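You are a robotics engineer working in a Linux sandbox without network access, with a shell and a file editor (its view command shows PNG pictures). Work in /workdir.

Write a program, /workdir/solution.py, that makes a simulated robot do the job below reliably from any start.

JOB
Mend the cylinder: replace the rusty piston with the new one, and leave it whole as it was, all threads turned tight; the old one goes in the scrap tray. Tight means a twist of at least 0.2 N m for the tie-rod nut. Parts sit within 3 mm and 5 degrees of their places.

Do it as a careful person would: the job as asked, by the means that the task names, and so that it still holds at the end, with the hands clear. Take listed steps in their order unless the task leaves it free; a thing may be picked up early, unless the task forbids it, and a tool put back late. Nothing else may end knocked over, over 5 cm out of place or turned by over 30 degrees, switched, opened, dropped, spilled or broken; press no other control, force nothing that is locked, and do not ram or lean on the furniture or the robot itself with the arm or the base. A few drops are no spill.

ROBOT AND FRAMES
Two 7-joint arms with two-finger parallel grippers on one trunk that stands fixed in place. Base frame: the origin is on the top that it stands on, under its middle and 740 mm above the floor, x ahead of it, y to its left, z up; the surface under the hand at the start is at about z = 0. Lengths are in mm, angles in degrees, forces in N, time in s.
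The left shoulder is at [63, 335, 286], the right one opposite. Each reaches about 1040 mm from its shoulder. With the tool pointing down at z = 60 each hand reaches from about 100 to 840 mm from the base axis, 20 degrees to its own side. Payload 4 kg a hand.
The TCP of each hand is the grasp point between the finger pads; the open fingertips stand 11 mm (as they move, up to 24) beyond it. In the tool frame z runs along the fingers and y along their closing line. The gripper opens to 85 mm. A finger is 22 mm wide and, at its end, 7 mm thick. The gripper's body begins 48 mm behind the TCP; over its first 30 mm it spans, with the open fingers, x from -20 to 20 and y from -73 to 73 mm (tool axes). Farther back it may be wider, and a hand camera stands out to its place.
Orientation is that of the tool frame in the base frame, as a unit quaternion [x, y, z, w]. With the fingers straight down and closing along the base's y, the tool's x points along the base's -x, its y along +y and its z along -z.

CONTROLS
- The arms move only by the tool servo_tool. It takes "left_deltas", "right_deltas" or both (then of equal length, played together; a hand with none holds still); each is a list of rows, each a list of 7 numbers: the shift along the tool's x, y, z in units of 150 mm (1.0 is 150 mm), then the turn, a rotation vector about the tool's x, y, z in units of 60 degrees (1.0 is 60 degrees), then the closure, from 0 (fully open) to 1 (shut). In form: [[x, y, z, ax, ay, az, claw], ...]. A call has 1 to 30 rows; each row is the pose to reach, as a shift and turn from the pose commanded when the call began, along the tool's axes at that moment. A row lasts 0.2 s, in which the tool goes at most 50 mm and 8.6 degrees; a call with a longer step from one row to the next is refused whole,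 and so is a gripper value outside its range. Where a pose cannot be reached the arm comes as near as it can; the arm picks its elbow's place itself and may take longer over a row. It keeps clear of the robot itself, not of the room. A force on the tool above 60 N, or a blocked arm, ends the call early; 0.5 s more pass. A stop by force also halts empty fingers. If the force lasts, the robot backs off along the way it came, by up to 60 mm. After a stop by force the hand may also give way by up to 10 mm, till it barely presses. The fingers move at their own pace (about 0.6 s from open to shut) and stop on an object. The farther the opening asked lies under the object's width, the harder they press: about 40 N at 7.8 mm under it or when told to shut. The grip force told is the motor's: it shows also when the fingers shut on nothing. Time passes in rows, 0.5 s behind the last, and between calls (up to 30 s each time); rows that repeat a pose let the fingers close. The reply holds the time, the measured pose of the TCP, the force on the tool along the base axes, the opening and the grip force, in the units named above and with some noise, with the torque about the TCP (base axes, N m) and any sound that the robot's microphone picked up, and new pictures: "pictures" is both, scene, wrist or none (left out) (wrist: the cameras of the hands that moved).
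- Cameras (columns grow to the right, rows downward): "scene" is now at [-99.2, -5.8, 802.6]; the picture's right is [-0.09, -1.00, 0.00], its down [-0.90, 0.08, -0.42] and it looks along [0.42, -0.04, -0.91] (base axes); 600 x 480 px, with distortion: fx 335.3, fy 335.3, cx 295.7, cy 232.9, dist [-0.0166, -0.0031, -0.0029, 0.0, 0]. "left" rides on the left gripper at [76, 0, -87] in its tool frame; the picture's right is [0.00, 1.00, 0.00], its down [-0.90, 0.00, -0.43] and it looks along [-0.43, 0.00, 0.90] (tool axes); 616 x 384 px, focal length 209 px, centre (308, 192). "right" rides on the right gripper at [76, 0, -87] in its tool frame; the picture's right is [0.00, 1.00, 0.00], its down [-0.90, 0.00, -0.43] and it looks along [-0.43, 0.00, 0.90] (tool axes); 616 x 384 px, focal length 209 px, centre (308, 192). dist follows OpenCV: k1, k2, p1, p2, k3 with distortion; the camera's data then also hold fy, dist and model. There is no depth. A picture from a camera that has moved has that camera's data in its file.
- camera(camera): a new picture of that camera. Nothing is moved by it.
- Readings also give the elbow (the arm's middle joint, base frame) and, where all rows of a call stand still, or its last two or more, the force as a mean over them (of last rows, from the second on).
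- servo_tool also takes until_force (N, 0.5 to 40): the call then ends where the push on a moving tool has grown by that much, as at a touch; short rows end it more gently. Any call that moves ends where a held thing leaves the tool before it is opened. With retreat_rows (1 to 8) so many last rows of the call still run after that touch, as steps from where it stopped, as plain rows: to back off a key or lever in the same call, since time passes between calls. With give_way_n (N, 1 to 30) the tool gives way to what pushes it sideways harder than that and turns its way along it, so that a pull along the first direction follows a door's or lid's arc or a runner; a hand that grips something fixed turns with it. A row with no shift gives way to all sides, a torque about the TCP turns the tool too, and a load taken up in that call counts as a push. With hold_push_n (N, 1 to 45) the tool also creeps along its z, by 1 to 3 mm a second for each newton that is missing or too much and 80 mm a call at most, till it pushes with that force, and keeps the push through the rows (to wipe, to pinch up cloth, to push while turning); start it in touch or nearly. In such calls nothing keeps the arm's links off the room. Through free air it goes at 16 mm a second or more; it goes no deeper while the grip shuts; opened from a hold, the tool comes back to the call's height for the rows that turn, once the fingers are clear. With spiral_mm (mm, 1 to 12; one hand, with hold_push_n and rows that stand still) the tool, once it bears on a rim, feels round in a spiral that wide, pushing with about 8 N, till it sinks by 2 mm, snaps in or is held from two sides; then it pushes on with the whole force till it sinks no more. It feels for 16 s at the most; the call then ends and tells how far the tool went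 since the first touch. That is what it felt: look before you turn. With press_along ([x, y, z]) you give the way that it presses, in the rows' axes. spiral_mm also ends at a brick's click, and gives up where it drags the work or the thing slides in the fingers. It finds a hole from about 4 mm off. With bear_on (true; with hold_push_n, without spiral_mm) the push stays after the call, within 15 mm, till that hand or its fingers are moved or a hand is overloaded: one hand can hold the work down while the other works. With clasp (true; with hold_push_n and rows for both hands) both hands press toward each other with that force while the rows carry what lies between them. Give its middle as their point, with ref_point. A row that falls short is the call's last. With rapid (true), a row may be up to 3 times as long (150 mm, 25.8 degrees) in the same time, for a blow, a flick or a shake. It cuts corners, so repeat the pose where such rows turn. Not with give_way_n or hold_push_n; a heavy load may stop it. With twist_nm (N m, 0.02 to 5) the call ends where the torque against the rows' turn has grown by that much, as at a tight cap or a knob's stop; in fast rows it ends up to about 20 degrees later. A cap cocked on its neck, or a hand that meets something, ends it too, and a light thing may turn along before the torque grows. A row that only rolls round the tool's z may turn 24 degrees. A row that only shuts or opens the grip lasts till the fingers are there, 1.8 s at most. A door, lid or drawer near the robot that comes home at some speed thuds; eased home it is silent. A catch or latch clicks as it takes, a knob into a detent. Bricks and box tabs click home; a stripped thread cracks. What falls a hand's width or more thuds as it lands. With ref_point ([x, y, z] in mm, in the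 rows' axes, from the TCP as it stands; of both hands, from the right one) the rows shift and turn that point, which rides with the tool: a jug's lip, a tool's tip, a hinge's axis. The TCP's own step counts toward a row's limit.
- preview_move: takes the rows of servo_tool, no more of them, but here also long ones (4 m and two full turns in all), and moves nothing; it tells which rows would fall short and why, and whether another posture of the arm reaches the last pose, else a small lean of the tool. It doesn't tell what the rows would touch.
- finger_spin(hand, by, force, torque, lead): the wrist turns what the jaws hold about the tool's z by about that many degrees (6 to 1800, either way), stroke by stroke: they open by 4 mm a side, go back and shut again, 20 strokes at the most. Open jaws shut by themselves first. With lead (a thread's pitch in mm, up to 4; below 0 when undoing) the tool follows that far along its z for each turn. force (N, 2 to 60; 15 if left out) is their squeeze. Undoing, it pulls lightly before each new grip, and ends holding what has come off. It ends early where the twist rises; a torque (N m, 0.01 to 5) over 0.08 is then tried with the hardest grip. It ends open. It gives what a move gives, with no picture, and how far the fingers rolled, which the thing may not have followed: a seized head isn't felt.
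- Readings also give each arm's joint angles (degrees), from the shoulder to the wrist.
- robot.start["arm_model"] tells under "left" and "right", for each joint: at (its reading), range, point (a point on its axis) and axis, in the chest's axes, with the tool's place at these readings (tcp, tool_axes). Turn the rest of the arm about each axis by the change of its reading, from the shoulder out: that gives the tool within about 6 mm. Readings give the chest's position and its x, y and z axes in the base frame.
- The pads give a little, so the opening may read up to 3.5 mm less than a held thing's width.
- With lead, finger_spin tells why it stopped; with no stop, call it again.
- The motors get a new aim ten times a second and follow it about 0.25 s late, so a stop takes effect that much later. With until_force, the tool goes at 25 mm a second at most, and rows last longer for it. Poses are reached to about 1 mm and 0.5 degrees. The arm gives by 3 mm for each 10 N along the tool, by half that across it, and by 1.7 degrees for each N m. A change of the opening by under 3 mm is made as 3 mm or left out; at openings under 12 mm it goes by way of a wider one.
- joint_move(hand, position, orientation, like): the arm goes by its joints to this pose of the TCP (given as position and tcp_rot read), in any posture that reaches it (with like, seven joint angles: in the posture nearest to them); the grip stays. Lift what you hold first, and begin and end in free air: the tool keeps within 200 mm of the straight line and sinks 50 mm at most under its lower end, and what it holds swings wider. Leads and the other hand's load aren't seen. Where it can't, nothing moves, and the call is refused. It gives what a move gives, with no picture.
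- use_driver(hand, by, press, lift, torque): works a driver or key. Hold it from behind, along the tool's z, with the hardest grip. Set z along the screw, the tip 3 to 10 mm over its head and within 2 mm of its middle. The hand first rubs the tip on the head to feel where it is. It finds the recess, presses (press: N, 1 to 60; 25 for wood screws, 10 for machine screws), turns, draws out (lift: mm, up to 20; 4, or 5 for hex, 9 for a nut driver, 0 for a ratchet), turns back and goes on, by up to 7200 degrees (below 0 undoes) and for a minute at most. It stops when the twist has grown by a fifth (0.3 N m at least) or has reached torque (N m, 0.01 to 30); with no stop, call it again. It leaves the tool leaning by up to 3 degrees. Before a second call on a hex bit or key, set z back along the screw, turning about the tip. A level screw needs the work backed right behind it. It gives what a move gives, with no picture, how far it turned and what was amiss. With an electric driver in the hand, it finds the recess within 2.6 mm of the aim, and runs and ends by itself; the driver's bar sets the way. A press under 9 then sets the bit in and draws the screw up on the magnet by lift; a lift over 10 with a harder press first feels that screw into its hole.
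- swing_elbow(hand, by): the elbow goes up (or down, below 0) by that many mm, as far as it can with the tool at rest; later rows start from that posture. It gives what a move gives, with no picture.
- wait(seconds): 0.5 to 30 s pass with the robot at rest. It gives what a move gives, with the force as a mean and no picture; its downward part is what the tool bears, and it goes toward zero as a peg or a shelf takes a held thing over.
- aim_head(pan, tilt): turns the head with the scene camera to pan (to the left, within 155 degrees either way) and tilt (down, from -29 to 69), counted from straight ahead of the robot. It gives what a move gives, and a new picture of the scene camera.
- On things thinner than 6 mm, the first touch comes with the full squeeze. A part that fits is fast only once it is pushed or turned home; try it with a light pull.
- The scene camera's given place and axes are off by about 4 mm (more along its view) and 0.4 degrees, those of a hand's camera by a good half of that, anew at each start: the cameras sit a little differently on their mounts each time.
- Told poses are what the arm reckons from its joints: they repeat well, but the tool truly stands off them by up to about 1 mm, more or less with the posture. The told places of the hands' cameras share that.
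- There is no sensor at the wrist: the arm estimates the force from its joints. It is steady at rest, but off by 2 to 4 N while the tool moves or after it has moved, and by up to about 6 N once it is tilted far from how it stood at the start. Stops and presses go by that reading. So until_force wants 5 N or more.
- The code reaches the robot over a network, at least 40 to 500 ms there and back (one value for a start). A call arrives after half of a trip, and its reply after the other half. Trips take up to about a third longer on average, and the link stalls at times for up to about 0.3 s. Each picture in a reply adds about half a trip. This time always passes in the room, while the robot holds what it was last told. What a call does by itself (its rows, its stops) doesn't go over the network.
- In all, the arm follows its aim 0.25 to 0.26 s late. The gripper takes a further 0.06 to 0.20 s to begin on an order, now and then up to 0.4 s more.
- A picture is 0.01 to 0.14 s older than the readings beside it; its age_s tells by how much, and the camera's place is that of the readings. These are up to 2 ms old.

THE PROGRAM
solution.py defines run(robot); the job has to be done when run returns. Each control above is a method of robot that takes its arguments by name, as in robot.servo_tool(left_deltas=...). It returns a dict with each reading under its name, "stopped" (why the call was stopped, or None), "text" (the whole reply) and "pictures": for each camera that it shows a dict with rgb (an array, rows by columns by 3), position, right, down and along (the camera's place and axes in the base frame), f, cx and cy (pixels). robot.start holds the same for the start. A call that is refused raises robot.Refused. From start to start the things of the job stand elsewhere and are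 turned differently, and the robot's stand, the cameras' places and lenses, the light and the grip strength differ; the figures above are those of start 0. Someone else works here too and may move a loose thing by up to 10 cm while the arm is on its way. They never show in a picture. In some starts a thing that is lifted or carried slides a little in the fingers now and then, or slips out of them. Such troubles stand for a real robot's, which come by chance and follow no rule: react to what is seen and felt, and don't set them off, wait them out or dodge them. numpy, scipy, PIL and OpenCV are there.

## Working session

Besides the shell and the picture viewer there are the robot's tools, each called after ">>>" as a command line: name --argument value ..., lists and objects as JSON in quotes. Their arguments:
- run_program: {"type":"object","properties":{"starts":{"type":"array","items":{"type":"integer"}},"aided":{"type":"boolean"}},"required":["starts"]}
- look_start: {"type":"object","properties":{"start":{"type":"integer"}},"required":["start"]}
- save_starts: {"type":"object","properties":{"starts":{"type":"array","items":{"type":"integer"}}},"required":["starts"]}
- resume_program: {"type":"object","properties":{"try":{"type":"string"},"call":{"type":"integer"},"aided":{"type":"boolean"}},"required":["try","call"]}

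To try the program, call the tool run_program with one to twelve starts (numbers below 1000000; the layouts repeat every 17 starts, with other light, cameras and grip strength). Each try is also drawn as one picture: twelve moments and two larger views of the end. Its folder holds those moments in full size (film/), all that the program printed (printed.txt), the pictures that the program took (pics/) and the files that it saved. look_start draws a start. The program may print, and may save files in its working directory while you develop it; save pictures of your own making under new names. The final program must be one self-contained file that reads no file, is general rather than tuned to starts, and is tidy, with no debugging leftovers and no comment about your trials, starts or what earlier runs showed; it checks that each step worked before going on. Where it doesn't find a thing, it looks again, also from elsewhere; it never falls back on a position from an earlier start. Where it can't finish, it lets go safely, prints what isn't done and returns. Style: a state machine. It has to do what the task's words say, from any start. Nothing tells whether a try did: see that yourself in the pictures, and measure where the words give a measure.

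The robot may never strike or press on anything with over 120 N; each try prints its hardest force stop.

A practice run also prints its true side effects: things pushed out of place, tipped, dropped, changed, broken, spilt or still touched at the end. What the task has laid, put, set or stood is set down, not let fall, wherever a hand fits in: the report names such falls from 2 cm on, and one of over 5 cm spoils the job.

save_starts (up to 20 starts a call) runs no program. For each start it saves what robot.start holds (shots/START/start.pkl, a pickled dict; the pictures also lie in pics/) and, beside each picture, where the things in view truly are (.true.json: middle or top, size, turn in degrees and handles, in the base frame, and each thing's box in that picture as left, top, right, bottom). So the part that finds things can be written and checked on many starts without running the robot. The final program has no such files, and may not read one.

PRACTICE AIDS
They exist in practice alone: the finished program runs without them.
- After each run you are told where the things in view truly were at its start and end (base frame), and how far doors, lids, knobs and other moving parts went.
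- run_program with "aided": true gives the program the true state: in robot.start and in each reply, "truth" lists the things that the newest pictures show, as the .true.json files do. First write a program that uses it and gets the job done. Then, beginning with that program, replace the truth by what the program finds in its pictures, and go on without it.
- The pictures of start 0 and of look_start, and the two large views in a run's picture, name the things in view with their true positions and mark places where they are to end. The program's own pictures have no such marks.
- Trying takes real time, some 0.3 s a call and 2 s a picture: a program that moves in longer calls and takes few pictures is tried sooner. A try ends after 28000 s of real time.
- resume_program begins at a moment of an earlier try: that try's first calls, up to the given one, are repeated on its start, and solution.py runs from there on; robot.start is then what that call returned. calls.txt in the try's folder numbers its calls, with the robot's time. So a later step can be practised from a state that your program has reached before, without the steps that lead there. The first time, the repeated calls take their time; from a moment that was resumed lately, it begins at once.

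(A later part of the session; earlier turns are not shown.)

```bash
cd /workdir; ls; ls dev dev/src; cat dev/src/a_head.py
```

```text
dev
pics
runs
shots
solution.py
start0
dev:
data.py
kin.py
lib0.py
mont.py
plib.py
pp.sh
probe1.py
see.py
src

dev/src:
a_head.py
b_see.py
c_arm.py
"""Mends an air cylinder: takes off the four nuts and the head, puts the rusty piston in the scrap
tray, fits the new one, and puts the head and the nuts back.

Lengths are in mm and angles in degrees, in the robot's base frame; the bench top is z = 0.
"""
from dataclasses import dataclass, replace

import cv2
import numpy as np
from scipy import ndimage
from scipy.optimize import least_squares
from scipy.spatial.transform import Rotation


@dataclass(frozen=True)
class Kind:
    """The measures of a part; heights count from its foot."""
    radius: float       # of its outline from above
    height: float
    width: float        # where it is gripped
    grip: float         # height at which it is gripped
    seat: float         # z of its foot when it is fitted


NUT = Kind(radius=13, height=28, width=25, grip=21, seat=94)
HEAD = Kind(radius=60, height=36, width=32, grip=31.5, seat=74)
PISTON = Kind(radius=31, height=100, width=16, grip=67, seat=30)
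NUT_BORE, NUT_RIM = 4.1, 12.3
PLATE_Z, HOLE, GLAND, GLAND_BORE = 20., 4.5, 16., 8.3
DISC_Z, DISC = 24., 30.3
ROD_SPACING, ROD_TOP, PITCH = 62., 104., 1.25
TRAY_FLOOR, TRAY_RIM = 4., 30.

PINCH = 13.             # from the TCP to the part of the pads that holds things
SHOULDER_Z, UPPER_ARM, FOREARM, WRIST = 286., 421., 314., 309.5 + PINCH
TILTS = (0, -12, 12, -22, 22, -32, 32)


class Hindered(Exception):
    """A step did not work."""


class Dropped(Exception):
    """The part has left the fingers."""


def wrap(angle, period=360.):
    return (angle + period / 2) % period - period / 2


def bearing(v):
    return float(np.degrees(np.arctan2(v[1], v[0])))


def unit(angle):
    a = np.radians(angle)
    return np.stack([np.cos(a), np.sin(a)], -1)


def turned(v, angle):
    return v[0] * unit(angle) + v[1] * unit(angle + 90)


def span(a, b):
    return np.linalg.norm(np.asarray(a)[..., :2] - np.asarray(b)[..., :2], axis=-1)


def at(xy, z):
    xy = np.asarray(xy, float)[..., :2]
    return np.concatenate([xy, np.broadcast_to(z, xy.shape[:-1])[..., None]], -1)


def corners(centre, turn):
    """The places of the four tie rods, crosswise."""
    return np.asarray(centre)[:2] + ROD_SPACING / np.sqrt(2) * unit(turn + np.array([45, 225, 135, 315]))
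```

```bash
cd /workdir; cat dev/src/b_see.py
```

```text
# ---------------------------------------------------------------- pictures

def contrast(a, b):
    return (a - b) / (a + b + 8)


def redness(rgb):
    r, g, b = np.moveaxis(rgb, -1, 0)
    return (contrast(r, g) > .2) & (contrast(r, g) > 1.5 * contrast(g, b))


def yellowness(rgb):
    r, g, b = np.moveaxis(rgb, -1, 0)
    return (contrast(g, b) > .31) & (abs(contrast(r, g) - .06) < .055)


def balanced(rgb):
    """The picture with its colour cast taken out: its greyish parts become grey."""
    logs = np.log(cv2.blur(rgb, (5, 5))[::4, ::4].reshape(-1, 3) + 1)
    tints = logs - logs.mean(1, keepdims=True)
    lit = (logs.mean(1) > np.log(70)) & (logs.max(1) < np.log(240))
    cast = np.zeros(3, np.float32)
    for tolerance in (.4, .2, .12):
        greyish = lit & (np.ptp(tints - cast, axis=1) < tolerance)
        if greyish.sum() > 200:
            cast = np.median(tints[greyish], 0)
    return rgb * np.exp(-cast)


class View:
    """A picture with its camera's geometry, and the hand that hides a part of it."""

    def __init__(self, picture, mount=(0.,) * 6, pose=None, opening=0.):
        self.picture, self.pose, self.opening = picture, pose, opening
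        self.rgb = balanced(np.asarray(picture['rgb'], np.float32))
        self.focal = np.array([picture['f'], picture.get('fy', picture['f'])], float)
        self.middle = np.array([picture['cx'], picture['cy']], float) - .5
        self.dist = picture['dist'] if 'dist' in picture else [0.] * 5
        self.remounted(mount)

    def remounted(self, mount):
        """Shifts and turns the camera from its told place, in its own axes."""
        axes = np.array([self.picture[key] for key in ('right', 'down', 'along')], float).T
        self.origin = np.array(self.picture['position'], float) + axes @ mount[:3]
        self.axes = axes @ Rotation.from_rotvec(mount[3:], degrees=True).as_matrix()
        return self

    def project(self, points):
        c = (np.asarray(points, float) - self.origin) @ self.axes
        depth = np.maximum(c[..., 2], 1e-3)
        x, y = np.clip(c[..., 0] / depth, -2, 2), np.clip(c[..., 1] / depth, -2, 2)
        k1, k2, p1, p2, k3 = self.dist
        rr = x * x + y * y
        gain = 1 + rr * (k1 + rr * (k2 + rr * k3))
        return np.stack([x * gain + 2 * p1 * x * y + p2 * (rr + 2 * x * x),
                         y * gain + p1 * (rr + 2 * y * y) + 2 * p2 * x * y], -1) * self.focal + self.middle

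    def pixel_size(self, point):
        return max(float((np.asarray(point) - self.origin) @ self.axes[:, 2]), 50.) / self.focal[0]

    def sample(self, points):
        """The colours at a two-dimensional array of points, and which of them can be seen."""
        uv = self.project(points).astype(np.float32)
        inside = ((uv > 0) & (uv < np.array(self.rgb.shape[1::-1]) - 1)).all(-1)
        colours = cv2.remap(self.rgb, uv[..., 0], uv[..., 1], cv2.INTER_CUBIC, borderMode=cv2.BORDER_REPLICATE)
        return np.maximum(colours, 1.), inside & ~self.behind_fingers(points)

    def behind_fingers(self, points):
        if self.pose is None:
            return np.zeros(points.shape[:-1], bool)
        tcp, axes = self.pose.tcp, self.pose.axes
        eye, ends = (self.origin - tcp) @ axes, (points - tcp) @ axes
        share = (eye[0] - 11) / np.maximum(eye[0] - ends[..., 0], 1e-3)
        _, y, z = np.moveaxis(eye + share[..., None] * (ends - eye), -1, 0)
        return (share < 1) & (z < 26) & ((abs(y) > self.opening / 2) | (z < -35))


class Plan:
    """A picture redrawn as seen from above on the level z."""

    def __init__(self, view, centre, z, half, pitch=None):
        self.pitch = pitch or .8 * view.pixel_size(at(centre, z))
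        self.xy = np.stack(self.grid(half), -1) + np.asarray(centre)[:2]
        self.rgb, self.seen = view.sample(at(self.xy, z))
        self.grey = self.rgb.mean(-1)
        smooth = cv2.GaussianBlur(np.log(self.rgb + 12), (0, 0), .7)
        self.slopes = np.gradient(smooth, axis=0), np.gradient(smooth, axis=1)

    def grid(self, half):
        count = int(half / self.pitch) + 2
        steps = np.arange(-count, count + 1) * self.pitch
        return np.meshgrid(steps, steps, indexing='ij')

    def mean(self, image, outer, inner=-1.):
        """The mean of an image over a disc or an annulus round each point."""
        r = np.hypot(*self.grid(outer))
        kernel = ((r <= outer) & (r > inner)).astype(np.float32)
        return cv2.filter2D(image.astype(np.float32), -1, kernel / kernel.sum())

    def plain(self):
        gx, gy = self.slopes
        return self.seen & (np.hypot(gx.mean(-1), gy.mean(-1)) < .035)

    def circle(self, radius):
        """How much of a circle's edge, from -1 to 1, lies round each point."""
        gx, gy = self.slopes
        xx, yy, xy = (gx * gx).mean(-1), (gy * gy).mean(-1), (gx * gy).mean(-1)
        weight = self.seen / (xx + yy + .025 ** 2)
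        x, y = self.grid(radius)
        ring = np.exp(-((np.hypot(x, y) - radius) / self.pitch) ** 2)
        turn = 2 * np.arctan2(y, x)
        return (cv2.filter2D((xx - yy) * weight, -1, ring * np.cos(turn) / ring.sum())
                + cv2.filter2D(2 * xy * weight, -1, ring * np.sin(turn) / ring.sum()))

    def peaks(self, score, least, apart, most):
        score, found = np.where(self.seen, score, -9.), []
        while len(found) < most and score.max() >= least:
            best = np.unravel_index(score.argmax(), score.shape)
            found.append((float(score[best]), self.xy[best]))
            score[span(self.xy, self.xy[best]) < apart] = -9.
        return found

    def best_square(self, score):
        """The place and turn at which the tie rods' pattern scores best, by its weaker two corners."""
        best = (-1., None, None)
        for turn in np.arange(0, 90, 1.5):
            shifted = [ndimage.shift(score, -c / self.pitch, order=1) for c in corners((0, 0), turn)]
            fit = np.sort(shifted, 0)[:2].mean(0)
            where = np.unravel_index(fit.argmax(), fit.shape)
            if fit[where] > best[0]:
                best = (float(fit[where]), self.xy[where], float(turn))
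        return best


DARK, LIGHT, NOT_RED = np.full(3, 1 / 3), np.full(3, -1 / 3), np.array([1., -1., 0.])


def fit_circle(view, centre, radius, inside=None, reach=1.5):
    """Fits a level circle to the edges near it; inside weighs the colours by how they rise outward.
    Gives the centre, the radius and the share of the circle that was found."""
    centre, size, rays = np.array(centre, float), radius, unit(np.arange(0, 360, 7.5))
    pixel = view.pixel_size(centre)
    for width in (reach + pixel, 1.5 * pixel, 1.2 * pixel):
        radii = size + np.arange(-width - pixel, width + pixel, pixel / 6)
        colours, seen = view.sample(at(centre[:2] + rays[:, None] * radii[:, None], centre[2]))
        slope = 6 * ndimage.gaussian_filter1d(colours, 3, axis=1, order=1)
        slope = np.sqrt((slope ** 2).mean(-1)) if inside is None else slope @ inside
        best = (slope * np.exp(-.5 * ((radii - size) / width) ** 2)).argmax(1)
        best = np.where(abs(np.arange(len(radii)) - best[:, None]) <= 4, slope, -np.inf).argmax(1)
        sharp = seen.all(1) & (slope[np.arange(len(rays)), best] > 3) & (best > 1) & (best < len(radii) - 2)
        if sharp.sum() < 10:
            return centre, size, 0.
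        terms, edges = np.c_[rays, np.ones(len(rays))][sharp], radii[best][sharp] - radius
        step = np.array([0, 0, size - radius])
        for scale in (4, 2, 1, .5, .35, .35):
            weighted = terms.T / (1 + ((terms @ step - edges) / (scale * pixel)) ** 2) ** 2
            step = np.linalg.solve(weighted @ terms + np.diag([.01, .01, .5]), weighted @ edges)
        centre[:2] += step[:2]
        size = radius + step[2]
    return centre, size, float((abs(terms @ step - edges) < .5 * pixel).sum() / len(rays))


# ---------------------------------------------------------------- finding things

def bench_plan(view, z, pitch=3.):
    return Plan(view, (230, 0), z, 600, pitch)


def within_reach(xy):
    return (xy[..., 0] > -60) & (xy[..., 0] < 520) & (abs(xy[..., 1]) < 560)


def cylinder_guesses(view):
    """Red patches of the head's size that do not lie on white paper, the likeliest first."""
    plan = bench_plan(view, HEAD.seat + PLATE_Z)
    red = redness(plan.rgb) & plan.seen
    paper = plan.grey > 1.45 * np.median(plan.grey[within_reach(plan.xy) & plan.plain()])
    score = plan.mean(red, 45) - 2 * plan.mean(red, 110, 70) - plan.mean(paper, 100, 60)
    return [xy for _, xy in plan.peaks(score * within_reach(plan.xy), .1, 80, 3)]


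def piston_guesses(views):
    """Pale discs on a plain ground, the likeliest first."""
    found = []
    for view in views:
        plan = bench_plan(view, DISC_Z, 2.5)
        pale = np.clip(3 * plan.mean(plan.rgb.min(-1), 26) / plan.mean(plan.grey, 62, 44) - 2, 0, 1)
        score = plan.circle(DISC) * pale * np.sqrt(plan.mean(plan.plain(), 62, 44).clip(0))
        found += plan.peaks(score * within_reach(plan.xy), .3, 30, 3)
    return [xy for _, xy in sorted(found, key=lambda f: -f[0])]


def bare_bench(view, near):
    """A plan of the bench and the mask of where nothing stands on it."""
    plan = bench_plan(view, 0)
    known = plan.plain() & (span(plan.xy, near) < 200) & ~yellowness(plan.rgb)
    ratio = np.log(plan.rgb / np.median(plan.rgb[known], 0))
    alike = plan.plain() & (abs(ratio.mean(-1)) < .33) & (np.ptp(ratio, axis=-1) < .2)
    alike = ndimage.binary_opening(ndimage.median_filter(alike, 3), iterations=3)
    labels, _ = ndimage.label(alike)
    return plan, np.isin(labels, labels[alike & known])


def tray_outline(view):
    """The convex outline of what shows of the yellow tray, or None."""
    plan = bench_plan(view, TRAY_RIM)
    yellow = ndimage.binary_opening(yellowness(plan.rgb) & plan.seen & within_reach(plan.xy), iterations=2)
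    labels, count = ndimage.label(ndimage.binary_dilation(yellow, iterations=3))
    areas = ndimage.sum(yellow, labels, np.arange(1, count + 1)) * plan.pitch ** 2
    if count == 0 or areas.max() < 9000:
        return None
    return cv2.convexHull(plan.xy[yellow & (labels == areas.argmax() + 1)].astype(np.float32))


def depth_inside(outline, xy):
    return cv2.pointPolygonTest(outline, (float(xy[0]), float(xy[1])), True)


def nut_score(plan):
    pale = plan.rgb.min(-1)
    bore = contrast(plan.mean(pale, 10.5, 6), plan.mean(pale, 3))
    grey = plan.mean(pale, 10.5, 6) > .6 * plan.mean(plan.rgb.max(-1), 10.5, 6)
    return grey * np.clip(3 * bore, 0, 1) * (plan.circle(NUT_BORE) + plan.circle(NUT_RIM)) / 2


def sight_nuts(view, near, foot, reach):
    """The places of the upright nuts whose feet are on this level."""
    plan, found = Plan(view, near, foot + NUT.height, reach + 15), []
    for _, rough in plan.peaks(nut_score(plan), .4, 20, 6):
        bore, _, bore_share = fit_circle(view, at(rough, foot + NUT.height), NUT_BORE, DARK)
        rim, size, rim_share = fit_circle(view, bore, NUT_RIM)
        if bore_share > .55 and rim_share > .4 and abs(size - NUT_RIM) < .9 and span(rim, bore) < 1.2:
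            found.append(bore[:2])
    return found


def sight_pistons(view, near, foot, reach, rusty):
    """The places of the upright pistons of this colour whose feet are on this level."""
    plan, found = Plan(view, near, foot + DISC_Z, reach + 35), []
    for _, rough in plan.peaks(plan.circle(DISC), .4, 8, 4):
        centre, size, share = fit_circle(view, at(rough, foot + DISC_Z), DISC, None if rusty else LIGHT, 2.)
        r, _, b = np.median(plan.rgb[span(plan.xy, centre) < 25], 0)
        if share > .55 and abs(size - DISC) < 1.2 and (contrast(r, b) > .1) == rusty:
            found.append((share, centre[:2]))
    return [xy for _, xy in sorted(found, key=lambda f: -f[0])][:1]


def port_bearing(views, centre, turn, foot):
    """The side of the head on which the blue collar of its port shows, or None."""
    sides, blue = turn + 90. * np.arange(4), np.zeros(4)
    out, across = np.meshgrid(np.arange(45, 61), np.arange(-11, 12))
    for view in views:
        for k, side in enumerate(sides):
            xy = centre[:2] + out[..., None] * unit(side) + across[..., None] * unit(side + 90)
            colours, seen = view.sample(at(xy, foot + 12))
            blue[k] += np.sort((contrast(colours[..., 2], colours[..., 0]) * seen).ravel())[-12:].mean()
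    second, first = np.sort(blue)[-2:] / len(views)
    return float(wrap(sides[blue.argmax()])) if first > .07 and first > 1.6 * second else None


def sight_head(view, near, foot, reach):
    """The place of the head, right way up with its foot on this level, and its port's bearing; or None."""
    z = foot + PLATE_Z
    plan = Plan(view, near, z, reach + 45, 2.)
    for _, rough in plan.peaks(plan.mean(redness(plan.rgb) & plan.seen, 45), .35, 70, 3):
        close = Plan(view, rough, z, 70, 1.)
        red = (close.rgb[..., 0] - close.rgb[..., 1]).clip(0)
        hollow = contrast(close.mean(red, 9, 6), close.mean(red, 3)).clip(0, 1)
        _, centre, turn = close.best_square(hollow * close.circle(HOLE).clip(0))
        fits = [fit_circle(view, at(c, z), HOLE, NOT_RED, 2.) for c in corners(centre, turn)]
        holes, model = np.array([f[0][:2] for f in fits]), corners((0, 0), turn)
        centre = holes.mean(0)
        x, y = (holes - centre).T
        turn += np.degrees((model[:, 0] * y - model[:, 1] * x).sum() / (model ** 2).sum())
        gland, _, share = fit_circle(view, at(centre, foot + HEAD.height), GLAND)
        port = port_bearing([view], centre, turn, foot)
        if (min(f[2] for f in fits) > .4 and span(holes, corners(centre, turn)).max() < 1.2
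                and share > .5 and span(gland, centre) < 1.5 and port is not None):
            return centre, port
    return None


def sight_tie_nuts(view, near):
    """The cylinder's place and turn by the four nuts on it, or None."""
    plan = Plan(view, near, NUT.seat + NUT.height, 90)
    score, centre, turn = plan.best_square(nut_score(plan))
    return (centre, turn) if score > .35 else None


def calibrate(views, centre, turn):
    """The hand camera's true mount and the cylinder's place, from the nuts as seen from several sides.
    Gives the mount, the centre, the turn and the misfit in pixels."""
    top, sightings = NUT.seat + NUT.height, []
    for view in views:
        seen = sight_tie_nuts(view, centre)
        if seen is None:
            continue
        for index, rough in enumerate(corners(seen[0], turn + wrap(seen[1] - turn, 90))):
            bore, _, share = fit_circle(view, at(rough, top), NUT_BORE, DARK)
            if share > .5:
                sightings.append((view, index, view.project(bore)))
    if len(sightings) < 12:
        raise Hindered('the nuts are not seen well enough')

    def misfit(x):
        nuts = at(corners(x[6:8], x[8]), top)
        errors = [view.remounted(x[:6]).project(nuts[index]) - pixel for view, index, pixel in sightings]
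        return np.r_[np.concatenate(errors) / .15, x[:3] / 2.5, x[3:6] / .25]

    fit = least_squares(misfit, np.r_[np.zeros(6), centre, turn], loss='soft_l1', f_scale=2.)
    return fit.x[:6], fit.x[6:8], float(fit.x[8]), .15 * float(np.sqrt(np.mean(fit.fun[:-6] ** 2)))
```

```bash
cd /workdir; cat dev/src/c_arm.py; cat dev/data.py
```

```text
# ---------------------------------------------------------------- the arms

FLIP = np.diag([1., -1., -1.])


@dataclass(frozen=True)
class Pose:
    """Where the pads pinch, the bearing on which the hand's camera stands out, the hand's lean about
    its closing line (the camera rises with it) and that line's cant off the level."""
    point: np.ndarray
    heading: float
    tilt: float = 0.
    cant: float = 0.

    @property
    def axes(self):
        return Rotation.from_euler('ZXY', [self.heading, self.cant, -self.tilt], degrees=True).as_matrix() @ FLIP

    @property
    def tcp(self):
        return self.point - PINCH * self.axes[:, 2]

    @property
    def z(self):
        return float(self.point[2])

    @property
    def values(self):
        return np.r_[self.point, self.heading, self.tilt, self.cant]

    def on_level(self, z):
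        return replace(self, point=at(self.point, z))

    def raised(self, by):
        return self.on_level(self.z + by)

    def towards(self, other, share):
        values = self.values + share * (other.values - self.values)
        return Pose(values[:3], *values[3:])

    def hand_balls(self, opening):
        """Centres and radii of balls that hold the fingers, the camera and the wrist."""
        half = opening / 2
        balls = [(76, 0, -95, 32), (0, 0, -130, 45), (0, 0, -190, 48), (0, 0, -250, 48), (0, 0, -310, 48)]
        for side in (-1, 1):
            balls += [(0, side * (half + 2), 12, 11), (0, side * (half + 5), -12, 14),
                      (0, side * (half / 2 + 27), -45, 20), (0, side * 30, -85, 38)]
        balls = np.array(balls, float)
        return self.tcp + balls[:, :3] @ self.axes.T, balls[:, 3]


def line(start, end, step=35., turn=7.5):
    """Poses at even steps from start, which is left out, to end."""
    change = end.values - start.values
    count = int(max(1, np.ceil(np.linalg.norm(change[:3]) / step), np.ceil(np.linalg.norm(change[3:]) / turn)))
    return [start.towards(end, k / count) for k in range(1, count + 1)]


class Arm:
    """One arm. pose is where it is measured to be, aim where it was last told to be."""

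    def __init__(self, robot, name):
        self.robot, self.name = robot, name
        self.side = 1 if name == 'left' else -1
        self.base = np.array(robot.start['arm_model'][name]['point'][0][:2], float)
        self.mount, self.load = np.zeros(6), None
        self.read(robot.start)
        self.aim, self.opening = self.pose, min(self.width, 85.)

    def read(self, reply):
        axes = Rotation.from_quat(reply[self.name + '_tcp_rot']).as_matrix()
        point = np.array(reply[self.name + '_position'], float) + PINCH * axes[:, 2]
        heading, cant, lean = Rotation.from_matrix(axes @ FLIP).as_euler('ZXY', degrees=True)
        self.joints = reply[self.name + '_joint angles']
        expected = self.azimuth(point) - self.side * self.joints[6]
        self.pose = Pose(point, expected + wrap(heading - expected), -lean, cant)
        self.width = reply[self.name + '_grip_width']
        self.lift = reply[self.name + '_ft_force'][2]
        self.twist = reply[self.name + '_moment'][2]

    def azimuth(self, point):
        return bearing(np.asarray(point)[:2] - self.base)

    def rolled(self, point, roll=0., tilt=0.):
        """The pose at a point with the wrist so far from the middle of its range."""
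        return Pose(np.array(point, float), self.azimuth(point) + roll, tilt)

    def roll_of(self, pose):
        return pose.heading - self.azimuth(pose.point)

    def shoulder_to_wrist(self, pose):
        return pose.point - WRIST * pose.axes[:, 2] - at(self.base, SHOULDER_Z)

    def reaches(self, pose):
        return 254 < np.linalg.norm(self.shoulder_to_wrist(pose)) < 720

    def arc(self, start, end, step, turn):
        """Poses from start to end on a way that swings round the arm's base."""
        def polar(pose):
            return np.array([span(pose.point, self.base), self.azimuth(pose.point), *pose.values[2:]])

        a, b = polar(start), polar(end)
        out, swing, rise = (b - a)[:3]
        length = np.linalg.norm([out, np.radians(swing) * max(a[0], b[0]), rise])
        count = int(max(1, np.ceil(length / step), np.ceil(np.linalg.norm((b - a)[3:]) / turn)))
        return [Pose(at(self.base + radius * unit(azimuth), z), *angles)
                for radius, azimuth, z, *angles in np.linspace(a, b, count + 1)[1:]]

    def rows(self, origin, steps):
        tcp, axes = origin.tcp, origin.axes
        return [[*map(float, (pose.tcp - tcp) @ axes / 150),
                 *map(float, Rotation.from_matrix(axes.T @ pose.axes).as_rotvec(degrees=True) / 60),
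                 float(np.clip(1 - opening / 85, 0, 1))] for pose, opening in steps]

    def can(self, goals, opening):
        """Whether the robot expects to get through these poses."""
        poses = [self.pose]
        for goal in goals:
            poses += self.arc(poses[-1], goal, 160, 40)
        try:
            reply = self.robot.preview_move(
                **{self.name + '_deltas': self.rows(self.pose, [(pose, opening) for pose in poses[1:]])})
        except self.robot.Refused:
            return False
        return 'would fall short' not in reply['text']

    def play(self, steps, **options):
        """Runs steps of (pose, opening) on from the aim. Gives whether a touch or a twist stopped it."""
        for first in range(0, len(steps), 30):
            batch = steps[first:first + 30]
            reply = self.robot.servo_tool(**{self.name + '_deltas': self.rows(self.aim, batch)}, **options)
            self.read(reply)
            self.aim, self.opening = batch[-1]
            stopped, short = reply['stopped'], 'out of reach' in reply['text']
            if stopped or short:
                self.aim = self.pose
            if 'left the tool' in (stopped or '') or (self.load and self.width < self.load - 6):
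                self.load = None
                raise Dropped()
            if short or (stopped and not options):
                raise Hindered(stopped or 'the arm falls short')
            if stopped:
                return True
        return False

    def move(self, *goals, opening=None, step=35.):
        """Goes through free air from where the hand is, by way of each goal."""
        self.aim = self.pose
        poses = [self.pose]
        for goal in goals:
            if np.abs(goal.values - poses[-1].values).max() > 1 or goal is goals[-1]:
                poses += self.arc(poses[-1], goal, step, 7.5) + [goal] * (goal is not goals[-1])
        self.play([(pose, opening or self.opening) for pose in poses[1:]])
        if np.linalg.norm(self.pose.point - goals[-1].point) > 15:
            raise Hindered('the hand did not arrive')

    def way(self, goal, level):
        """Up to a level, across, and down to the goal."""
        return [self.pose.on_level(max(level, self.pose.z)), goal.on_level(max(level, goal.z)), goal]

    def settle(self, goal, within=.4):
        """Trims the aim until the hand is measured to be at the goal."""
        for _ in range(8):
            error = np.abs(self.pose.values - goal.values)
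            if np.linalg.norm(error[:2]) < within and error[2] < 2 * within and error[3:].max() < within:
                break
            self.aim = goal.towards(self.pose, 1. if error.max() > 1.5 else .5)
            self.play([(pose, self.opening) for pose in line(self.aim, goal)])
        self.aim = goal

    def slide(self, z, step=20., **options):
        """Goes straight up or down to a level, keeping the trim."""
        return self.play([(pose, self.opening) for pose in line(self.aim, self.aim.on_level(z), step)], **options)

    def feel(self, z, step=2., force=7.):
        """Goes straight to a level, unless the hand meets something first. Gives whether it did."""
        return self.slide(z, step, until_force=force)

    def grip(self, opening):
        self.load = None
        self.play([(self.aim, opening)] * 2)

    def look(self):
        reply = self.robot.camera(camera=self.name)
        return View(reply['pictures'][self.name], self.mount, self.pose, self.width)

    def straighten(self):
        """Brings the elbow back over the line from the shoulder to the wrist, with the hand high up."""
        pose, reach = self.pose, self.shoulder_to_wrist(self.pose)
        far = min(np.linalg.norm(reach), UPPER_ARM + FOREARM - 1)
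        elbow = 180 - np.degrees(np.arccos((UPPER_ARM ** 2 + FOREARM ** 2 - far ** 2) / (2 * UPPER_ARM * FOREARM)))
        shoulder = (90 - bearing([np.hypot(*reach[:2]), reach[2]])
                    - np.degrees(np.arccos((UPPER_ARM ** 2 + far ** 2 - FOREARM ** 2) / (2 * UPPER_ARM * far))))
        like = [-self.side * bearing(reach), shoulder, 0, elbow, 0, 180 - shoulder - elbow,
                -self.side * self.roll_of(pose)]
        try:
            self.read(self.robot.joint_move(
                hand=self.name, position=[float(x) for x in pose.tcp], like=[float(x) for x in like],
                orientation=[float(x) for x in Rotation.from_matrix(pose.axes).as_quat()]))
        except self.robot.Refused:
            pass
        self.aim = self.pose

    def park(self):
        """Goes up and out to its own side, from where its camera overlooks the bench."""
        self.move(*self.way(Pose(np.array([280., 540. * self.side, 390.]), 0.), 300), opening=85)

import json, glob, os, numpy as np
from PIL import Image
def load(png):
    d = json.load(open(png[:-4]+'.json')); d['rgb'] = np.array(Image.open(png).convert('RGB')); return d
def pics(run, cam='*'): return sorted(glob.glob(f'{run}/pics/*_{cam}.png'))
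def surveys():
    for run in sorted(glob.glob('/workdir/runs/01[34]_*')):
        f = [p for p in pics(run) if not os.path.basename(p).startswith('000')]
        yield run, f, json.load(open(run+'/truth.json'))
def sheet(ims, out, cols, labels=None):
    import cv2
    ims = [np.clip(i, 0, 255).astype(np.uint8) for i in ims]
    ims = [np.dstack([i]*3) if i.ndim == 2 else np.ascontiguousarray(i) for i in ims]
    h = max(i.shape[0] for i in ims); w = max(i.shape[1] for i in ims)
    W = np.zeros((h*((len(ims)+cols-1)//cols), w*cols, 3), np.uint8)
    for k, i in enumerate(ims):
        if labels: cv2.putText(i, str(labels[k]), (2, 11), 0, .4, (255, 0, 255))
        W[k//cols*h:k//cols*h+i.shape[0], k%cols*w:k%cols*w+i.shape[1]] = i
    Image.fromarray(W).save(out)
def hand_of(d, opening):
    """tool pose from the told camera pose"""
    A = np.array([d['right'], d['down'], d['along']]).T
    c, s = np.cos(np.radians(25.5)), np.sin(np.radians(25.5))
    M = np.array([[0, 1, 0], [-c, 0, -s], [-s, 0, c]]).T
    R = A @ M.T
    return np.array(d['position']) - R @ [75.7, 0, -87], R, opening
```

```bash
cd /workdir; cat dev/plib.py; echo ------; cat dev/lib0.py; echo -----; cat dev/pp.sh; ls runs | head -80; cat solution.py | tail -60
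```

```text
import numpy as np, json
from scipy.spatial.transform import Rotation as Rot
np.set_printoptions(precision=1, suppress=True, linewidth=200)
SHOULDER_Z, UPPER_ARM, FOREARM, HAND = 286., 421., 314., 309.5
def wrap(a): return (a + 180.) % 360. - 180.
def bearing(v): return float(np.degrees(np.arctan2(v[1], v[0])))
def unit(a): return np.array([np.cos(np.radians(a)), np.sin(np.radians(a))])
def frame(heading, tilt=0.):
    return Rot.from_euler('z', heading, degrees=True).as_matrix() @ np.diag([1., -1., -1.]) @ Rot.from_euler('y', tilt, degrees=True).as_matrix()
class Arm:
    def __init__(s, robot, name):
        s.robot, s.name = robot, name
        s.side = 1 if name == 'left' else -1
        s.base = np.array(robot.start['arm_model'][name]['point'][0][:2])
        s.opening = 85.
        s.read(robot.start)
    def read(s, r):
        s.r = r
        s.p = np.array(r[s.name+'_position'], float)
        s.R = Rot.from_quat(r[s.name+'_tcp_rot']).as_matrix()
        s.q = np.array(r[s.name+'_joint angles'])
        s.heading = bearing(s.R[:, 1]) + 90
        s.tilt = float(np.degrees(np.arctan2(-s.R[2, 0] * -1, -s.R[2, 2])))
    def az(s, p): return bearing(np.array(p[:2]) - s.base)
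    def like(s, p, heading, tilt=0.):
        w = np.array(p, float) - HAND*frame(heading, tilt)[:, 2]
        v = np.array([np.linalg.norm(w[:2]-s.base), w[2]-SHOULDER_Z]); d = min(np.linalg.norm(v), 734)
        q4 = 180 - np.degrees(np.arccos((UPPER_ARM**2+FOREARM**2-d*d)/(2*UPPER_ARM*FOREARM)))
        q2 = 90 - bearing(v) - np.degrees(np.arccos((UPPER_ARM**2+d*d-FOREARM**2)/(2*UPPER_ARM*d)))
        roll = wrap(heading - s.az(w))
        return [float(x) for x in (-s.side*s.az(w), q2, 0, q4, 0, 180-q2-q4-tilt*np.cos(np.radians(roll)), -s.side*roll)]
    def joint(s, p, heading, tilt=0.):
        like = s.like(p, heading, tilt)
        try:
            r = s.robot.joint_move(hand=s.name, position=[float(x) for x in p], orientation=[float(x) for x in Rot.from_matrix(frame(heading, tilt)).as_quat()], like=like)
        except s.robot.Refused as e:
            print('REFUSED', s.name, p, e); return False
        s.read(r)
        return True
    def path(s, a, b, step=40., turn=8.):
        def polar(p, h, t):
            return np.array([np.linalg.norm(np.array(p[:2])-s.base), s.az(p), p[2], wrap(h-s.az(p)), t])
        A, B = polar(*a), polar(*b)
        if a[0] is s.p: A[3] = wrap(A[3]+s.side*s.q[6])-s.side*s.q[6]
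        d = B-A
        n = int(max(1, np.ceil(np.linalg.norm([d[0], np.radians(d[1])*max(A[0], B[0]), d[2]])/step), np.ceil(np.hypot(d[1]+d[3], d[4])/turn)))
        out = []
        for k in range(1, n+1):
            r, az, z, roll, t = A+d*k/n
            out.append((np.r_[s.base+r*unit(az), z], frame(az+roll, t)))
        return out
    def rows(s, poses, origin):
        p0, R0 = origin
        return [[*map(float, R0.T@(p-p0)/150), *map(float, Rot.from_matrix(R0.T@R).as_rotvec(degrees=True)/60), 1-s.opening/85] for p, R in poses]
    def preview(s, *way):
        poses = []; a = (s.p, s.heading, s.tilt)
        for b in way:
            poses += s.path(a, b, 150, 30); a = b
        r = s.robot.preview_move(**{s.name+'_deltas': s.rows(poses[:30], (s.p, s.R))})
        return r.get(s.name+' hand would fall short'), len(poses), r['text']
    def go(s, p, heading, tilt=0., **kw):
        poses = s.path((s.p, s.heading, s.tilt), (p, heading, tilt)); o = (s.p, s.R)
        for i in range(0, len(poses), 30):
            part = poses[i:i+30]
            r = s.robot.servo_tool(**{s.name+'_deltas': s.rows(part, o)}, **kw); o = part[-1]
        s.read(r)
        e = Rot.from_matrix(s.R@frame(heading, tilt).T).as_rotvec(degrees=True)
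        if r['stopped'] or np.linalg.norm(s.p-p)>3: print(r['time_s'], s.name, 'go', np.array(p), 'err', s.p-p, e, 'q', s.q, r['stopped'], [l for l in r['text'].split('\n') if 'reach' in l])
    def pic(s):
        return s.robot.camera(camera=s.name)

------
import numpy as np, pickle, os, time
from scipy.spatial.transform import Rotation as Rot
from PIL import Image
np.set_printoptions(precision=2, suppress=True, linewidth=200)

def down(yaw, tilt=0.):
    return Rot.from_euler('z', yaw, degrees=True).as_matrix() @ np.diag([-1., 1., -1.]) @ Rot.from_euler('y', tilt, degrees=True).as_matrix()

def claw(w): return float(np.clip(1 - w/85., 0, 1))

def extra(r):
    known = ('time_s','left_','right_','chest','head pan')
    return ' | '.join(l for l in r['text'].split('\n') if not l.startswith(known))

class Arm:
    def __init__(s, robot, name):
        s.robot, s.name = robot, name
        s.take(robot.start); s.claw = 0.; s.sync()
    def sync(s):
        s.cp, s.cR = s.p.copy(), s.R.copy()
    def take(s, r):
        s.r = r
        s.p = np.array(r[s.name+'_position'], float)
        s.R = Rot.from_quat(r[s.name+'_tcp_rot']).as_matrix()
    def rows(s, p, R, claw, step=35., turn=8.):
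        d = s.cR.T @ (np.array(p, float) - s.cp)
        rv = Rot.from_matrix(s.cR.T @ R).as_rotvec(degrees=True)
        n = int(max(1, np.ceil(np.linalg.norm(d)/step), np.ceil(np.linalg.norm(rv)/turn)))
        return [[*map(float, d*k/n/150), *map(float, rv*k/n/60), float(claw)] for k in range(1, n+1)]
    def show(s, tag, r):
        s.take(r)
        e = Rot.from_matrix(s.R @ s.cR.T).as_rotvec(degrees=True)
        n = s.name
        print(f"t{r['time_s']} {tag}", 'p', s.p, 'err', s.p-s.cp, e, 'yaw %.1f'%np.degrees(np.arctan2(-s.R[1,0], -s.R[0,0])), 'F', r[n+'_ft_force'], 'M', r[n+'_moment'], 'w', r[n+'_grip_width'], r[n+'_grip_force'], 'q', r[n+'_joint angles'], r['stopped'], extra(r))
    def move(s, p=None, R=None, claw=None, step=35., turn=8., hold=0, **kw):
        R = s.cR if R is None else R
        p = s.cp if p is None else np.array(p, float)
        if claw is not None: s.claw = claw
        while True:
            rows = s.rows(p, R, s.claw, step, turn)
            if len(rows)+hold <= 30: break
            s.take(s.robot.servo_tool(**{s.name+'_deltas': rows[:25]}))
            s.cp = s.cp + s.cR @ np.array(rows[24][:3])*150
            s.cR = s.cR @ Rot.from_rotvec(np.array(rows[24][3:6])*60, degrees=True).as_matrix()
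        rows += [rows[-1]]*hold
        r = s.robot.servo_tool(**{s.name+'_deltas': rows}, **kw)
        s.cp, s.cR = p.copy(), R.copy()
        s.show('move', r)
        if r['stopped']: s.sync()
        return r
    def joint(s, p, R, like=None):
        kw = {} if like is None else dict(like=[float(x) for x in like])
        r = s.robot.joint_move(hand=s.name, position=[float(x) for x in p], orientation=[float(x) for x in Rot.from_matrix(R).as_quat()], **kw)
        s.cp, s.cR = np.array(p, float), R.copy()
        s.show('joint', r); return r
    def spin(s, **kw):
        r = s.robot.finger_spin(hand=s.name, **kw)
        s.show('spin %s'%kw, r); return r
def truth(r, *names):
    for t in r.get('truth', []):
        if any(n in t['name'] for n in names): print('   T', t['name'], t.get('centre', t.get('top')), t.get('yaw'), t.get('tilt'), t.get('foot_top_z'))

def play(a, steps, tag='play', **kw):
    """steps: list of (dz_up, dyaw, claw) absolute offsets from the commanded pose."""
    rows = [[0., 0., -dz/150, 0., 0., -dy/60, c] for dz, dy, c in steps]
    r = a.robot.servo_tool(**{a.name+'_deltas': rows}, **kw)
    dz, dy, c = steps[-1]
    a.cp = a.cp + [0, 0, dz]; a.cR = Rot.from_euler('z', dy, degrees=True).as_matrix() @ a.cR; a.claw = c
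    a.show(tag, r)
    if r['stopped']: a.sync()
    return r
def roll(y0, y1, z0, z1, c, step=23.):
    n = int(np.ceil(abs(y1-y0)/step))
    return [(z0+(z1-z0)*k/n, y0+(y1-y0)*k/n, c) for k in range(1, n+1)]

OP = claw(33); CL = claw(16)
def undo(a, N, yaw0, S=200.):
    L = S/360*1.25
    a.move([N[0], N[1], 170], down(yaw0), claw=claw(35), hold=1)
    a.move([N[0], N[1], 128], step=15, hold=1)
    for k in range(16):
        st = []; y0 = 0; z0 = 0
        if k:
            z0 = -pull; y0 = -S
            st += [(z0, 0, CL), (z0, 0, OP)] + roll(0, y0, z0, z0, OP)
        st += [(z0, y0, CL)]
        pull = 3 if (k+1)*S > 2000 else 0
        r = play(a, st + roll(y0, y0+S, z0, z0+L, CL) + [(z0+L+pull, y0+S, CL)]*(3 if pull else 0), 'undo%d'%k)
        if pull and a.cp[2]-a.p[2] < 1.2 and r[a.name+'_ft_force'][2] > -4: break
    a.move(a.cp+[0,0,30], step=10, pictures='wrist')
-----
#!/bin/bash
cat $(ls -d /workdir/runs/* | tail -1)/printed.txt | sed -E 's/(left|right) joints allow a turn about the tool.s z of: \[[^]]*\]//; s/\| stopped.*//' 
002_start0
003_start0
004_start0
005_start0
006_start0
007_start0
008_start0
009_start0
010_start0
011_start19
011_start28
012_start19
013_start34
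013_start35
013_start36
013_start37
013_start38
013_start39
013_start40
013_start41
013_start42
014_start43
014_start44
014_start45
014_start46
014_start47
014_start48
014_start49
014_start50
            out.append((np.r_[s.base+r*unit(az), z], frame(az+roll, t)))
        return out
    def rows(s, poses, origin):
        p0, R0 = origin
        return [[*map(float, R0.T@(p-p0)/150), *map(float, Rot.from_matrix(R0.T@R).as_rotvec(degrees=True)/60), 1-s.opening/85] for p, R in poses]
    def preview(s, *way):
        poses = []; a = (s.p, s.heading, s.tilt)
        for b in way:
            poses += s.path(a, b, 150, 30); a = b
        r = s.robot.preview_move(**{s.name+'_deltas': s.rows(poses[:30], (s.p, s.R))})
        return r.get(s.name+' hand would fall short'), len(poses), r['text']
    def go(s, p, heading, tilt=0., **kw):
        poses = s.path((s.p, s.heading, s.tilt), (p, heading, tilt)); o = (s.p, s.R)
        for i in range(0, len(poses), 30):
            part = poses[i:i+30]
            r = s.robot.servo_tool(**{s.name+'_deltas': s.rows(part, o)}, **kw); o = part[-1]
        s.read(r)
        e = Rot.from_matrix(s.R@frame(heading, tilt).T).as_rotvec(degrees=True)
        if r['stopped'] or np.linalg.norm(s.p-p)>3: print(r['time_s'], s.name, 'go', np.array(p), 'err', s.p-p, e, 'q', s.q, r['stopped'], [l for l in r['text'].split('\n') if 'reach' in l])
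    def pic(s):
        return s.robot.camera(camera=s.name)


def run(robot):
    T = {}
    for t in robot.start['truth']: T.setdefault(t['name'], t)
    arms = [Arm(robot, n) for n in ('left', 'right')]
    for a in sorted(arms, key=lambda a: -a.side*a.p[1]):
        if a.p[2] < 380: a.go([*a.p[:2], 400], a.heading)
        a.go([280, 540*a.side, 400], 0)
        a.joint([280, 540*a.side, 400], 0)
    r = robot.aim_head(pan=0, tilt=69)
    for t in r['truth']: T.setdefault(t['name'], t)
    for a in arms:
        for t in a.pic()['truth']: T.setdefault(t['name'], t)
    C = np.array(T['rusty piston']['centre'][:2]); P = np.array(T['new piston']['centre'][:2]); Y = np.array(T['scrap tray']['top'][:2])
    json.dump(T, open('truth.json', 'w'))
    a = arms[0] if C[1] < -50 else arms[1]
    az = a.az(C)
    a.go([*C, 330], az); a.joint([*C, 330], az); a.pic()
    a.go([*C, 250], az); a.pic()
    for roll in (-120, -40, 40, 120):
        w = ([*C, 180], az+roll, 0)
        if a.preview(w)[0]: continue
        a.go(*w); a.pic()
    a.go([*C, 240], az); a.opening = 45
    done = 0
    for tilt in (0, 15, -15, 25, -25):
        for roll in (0, -60, 60, -120, 120):
            h = a.az(P)+roll
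            if not done and not a.preview(([*P, 240], h, tilt), ([*P, 96], h, tilt))[0]:
                done = 1; print(a.name, 'piston', tilt, roll)
                a.go([*P, 240], h, tilt); a.pic()
                a.go([*P, 150], h, tilt); a.pic()
                a.go([*P, 240], h, tilt)
                a.go([*C, 240], az)
    if not done: print('no piston')
    s = a.preview(([*Y, 240], a.az(Y), 0), ([*Y, 100], a.az(Y), 0)); print('tray', s[0] and s[0][:80])
    if not s[0]:
        a.go([*Y, 240], a.az(Y)); a.pic()
```

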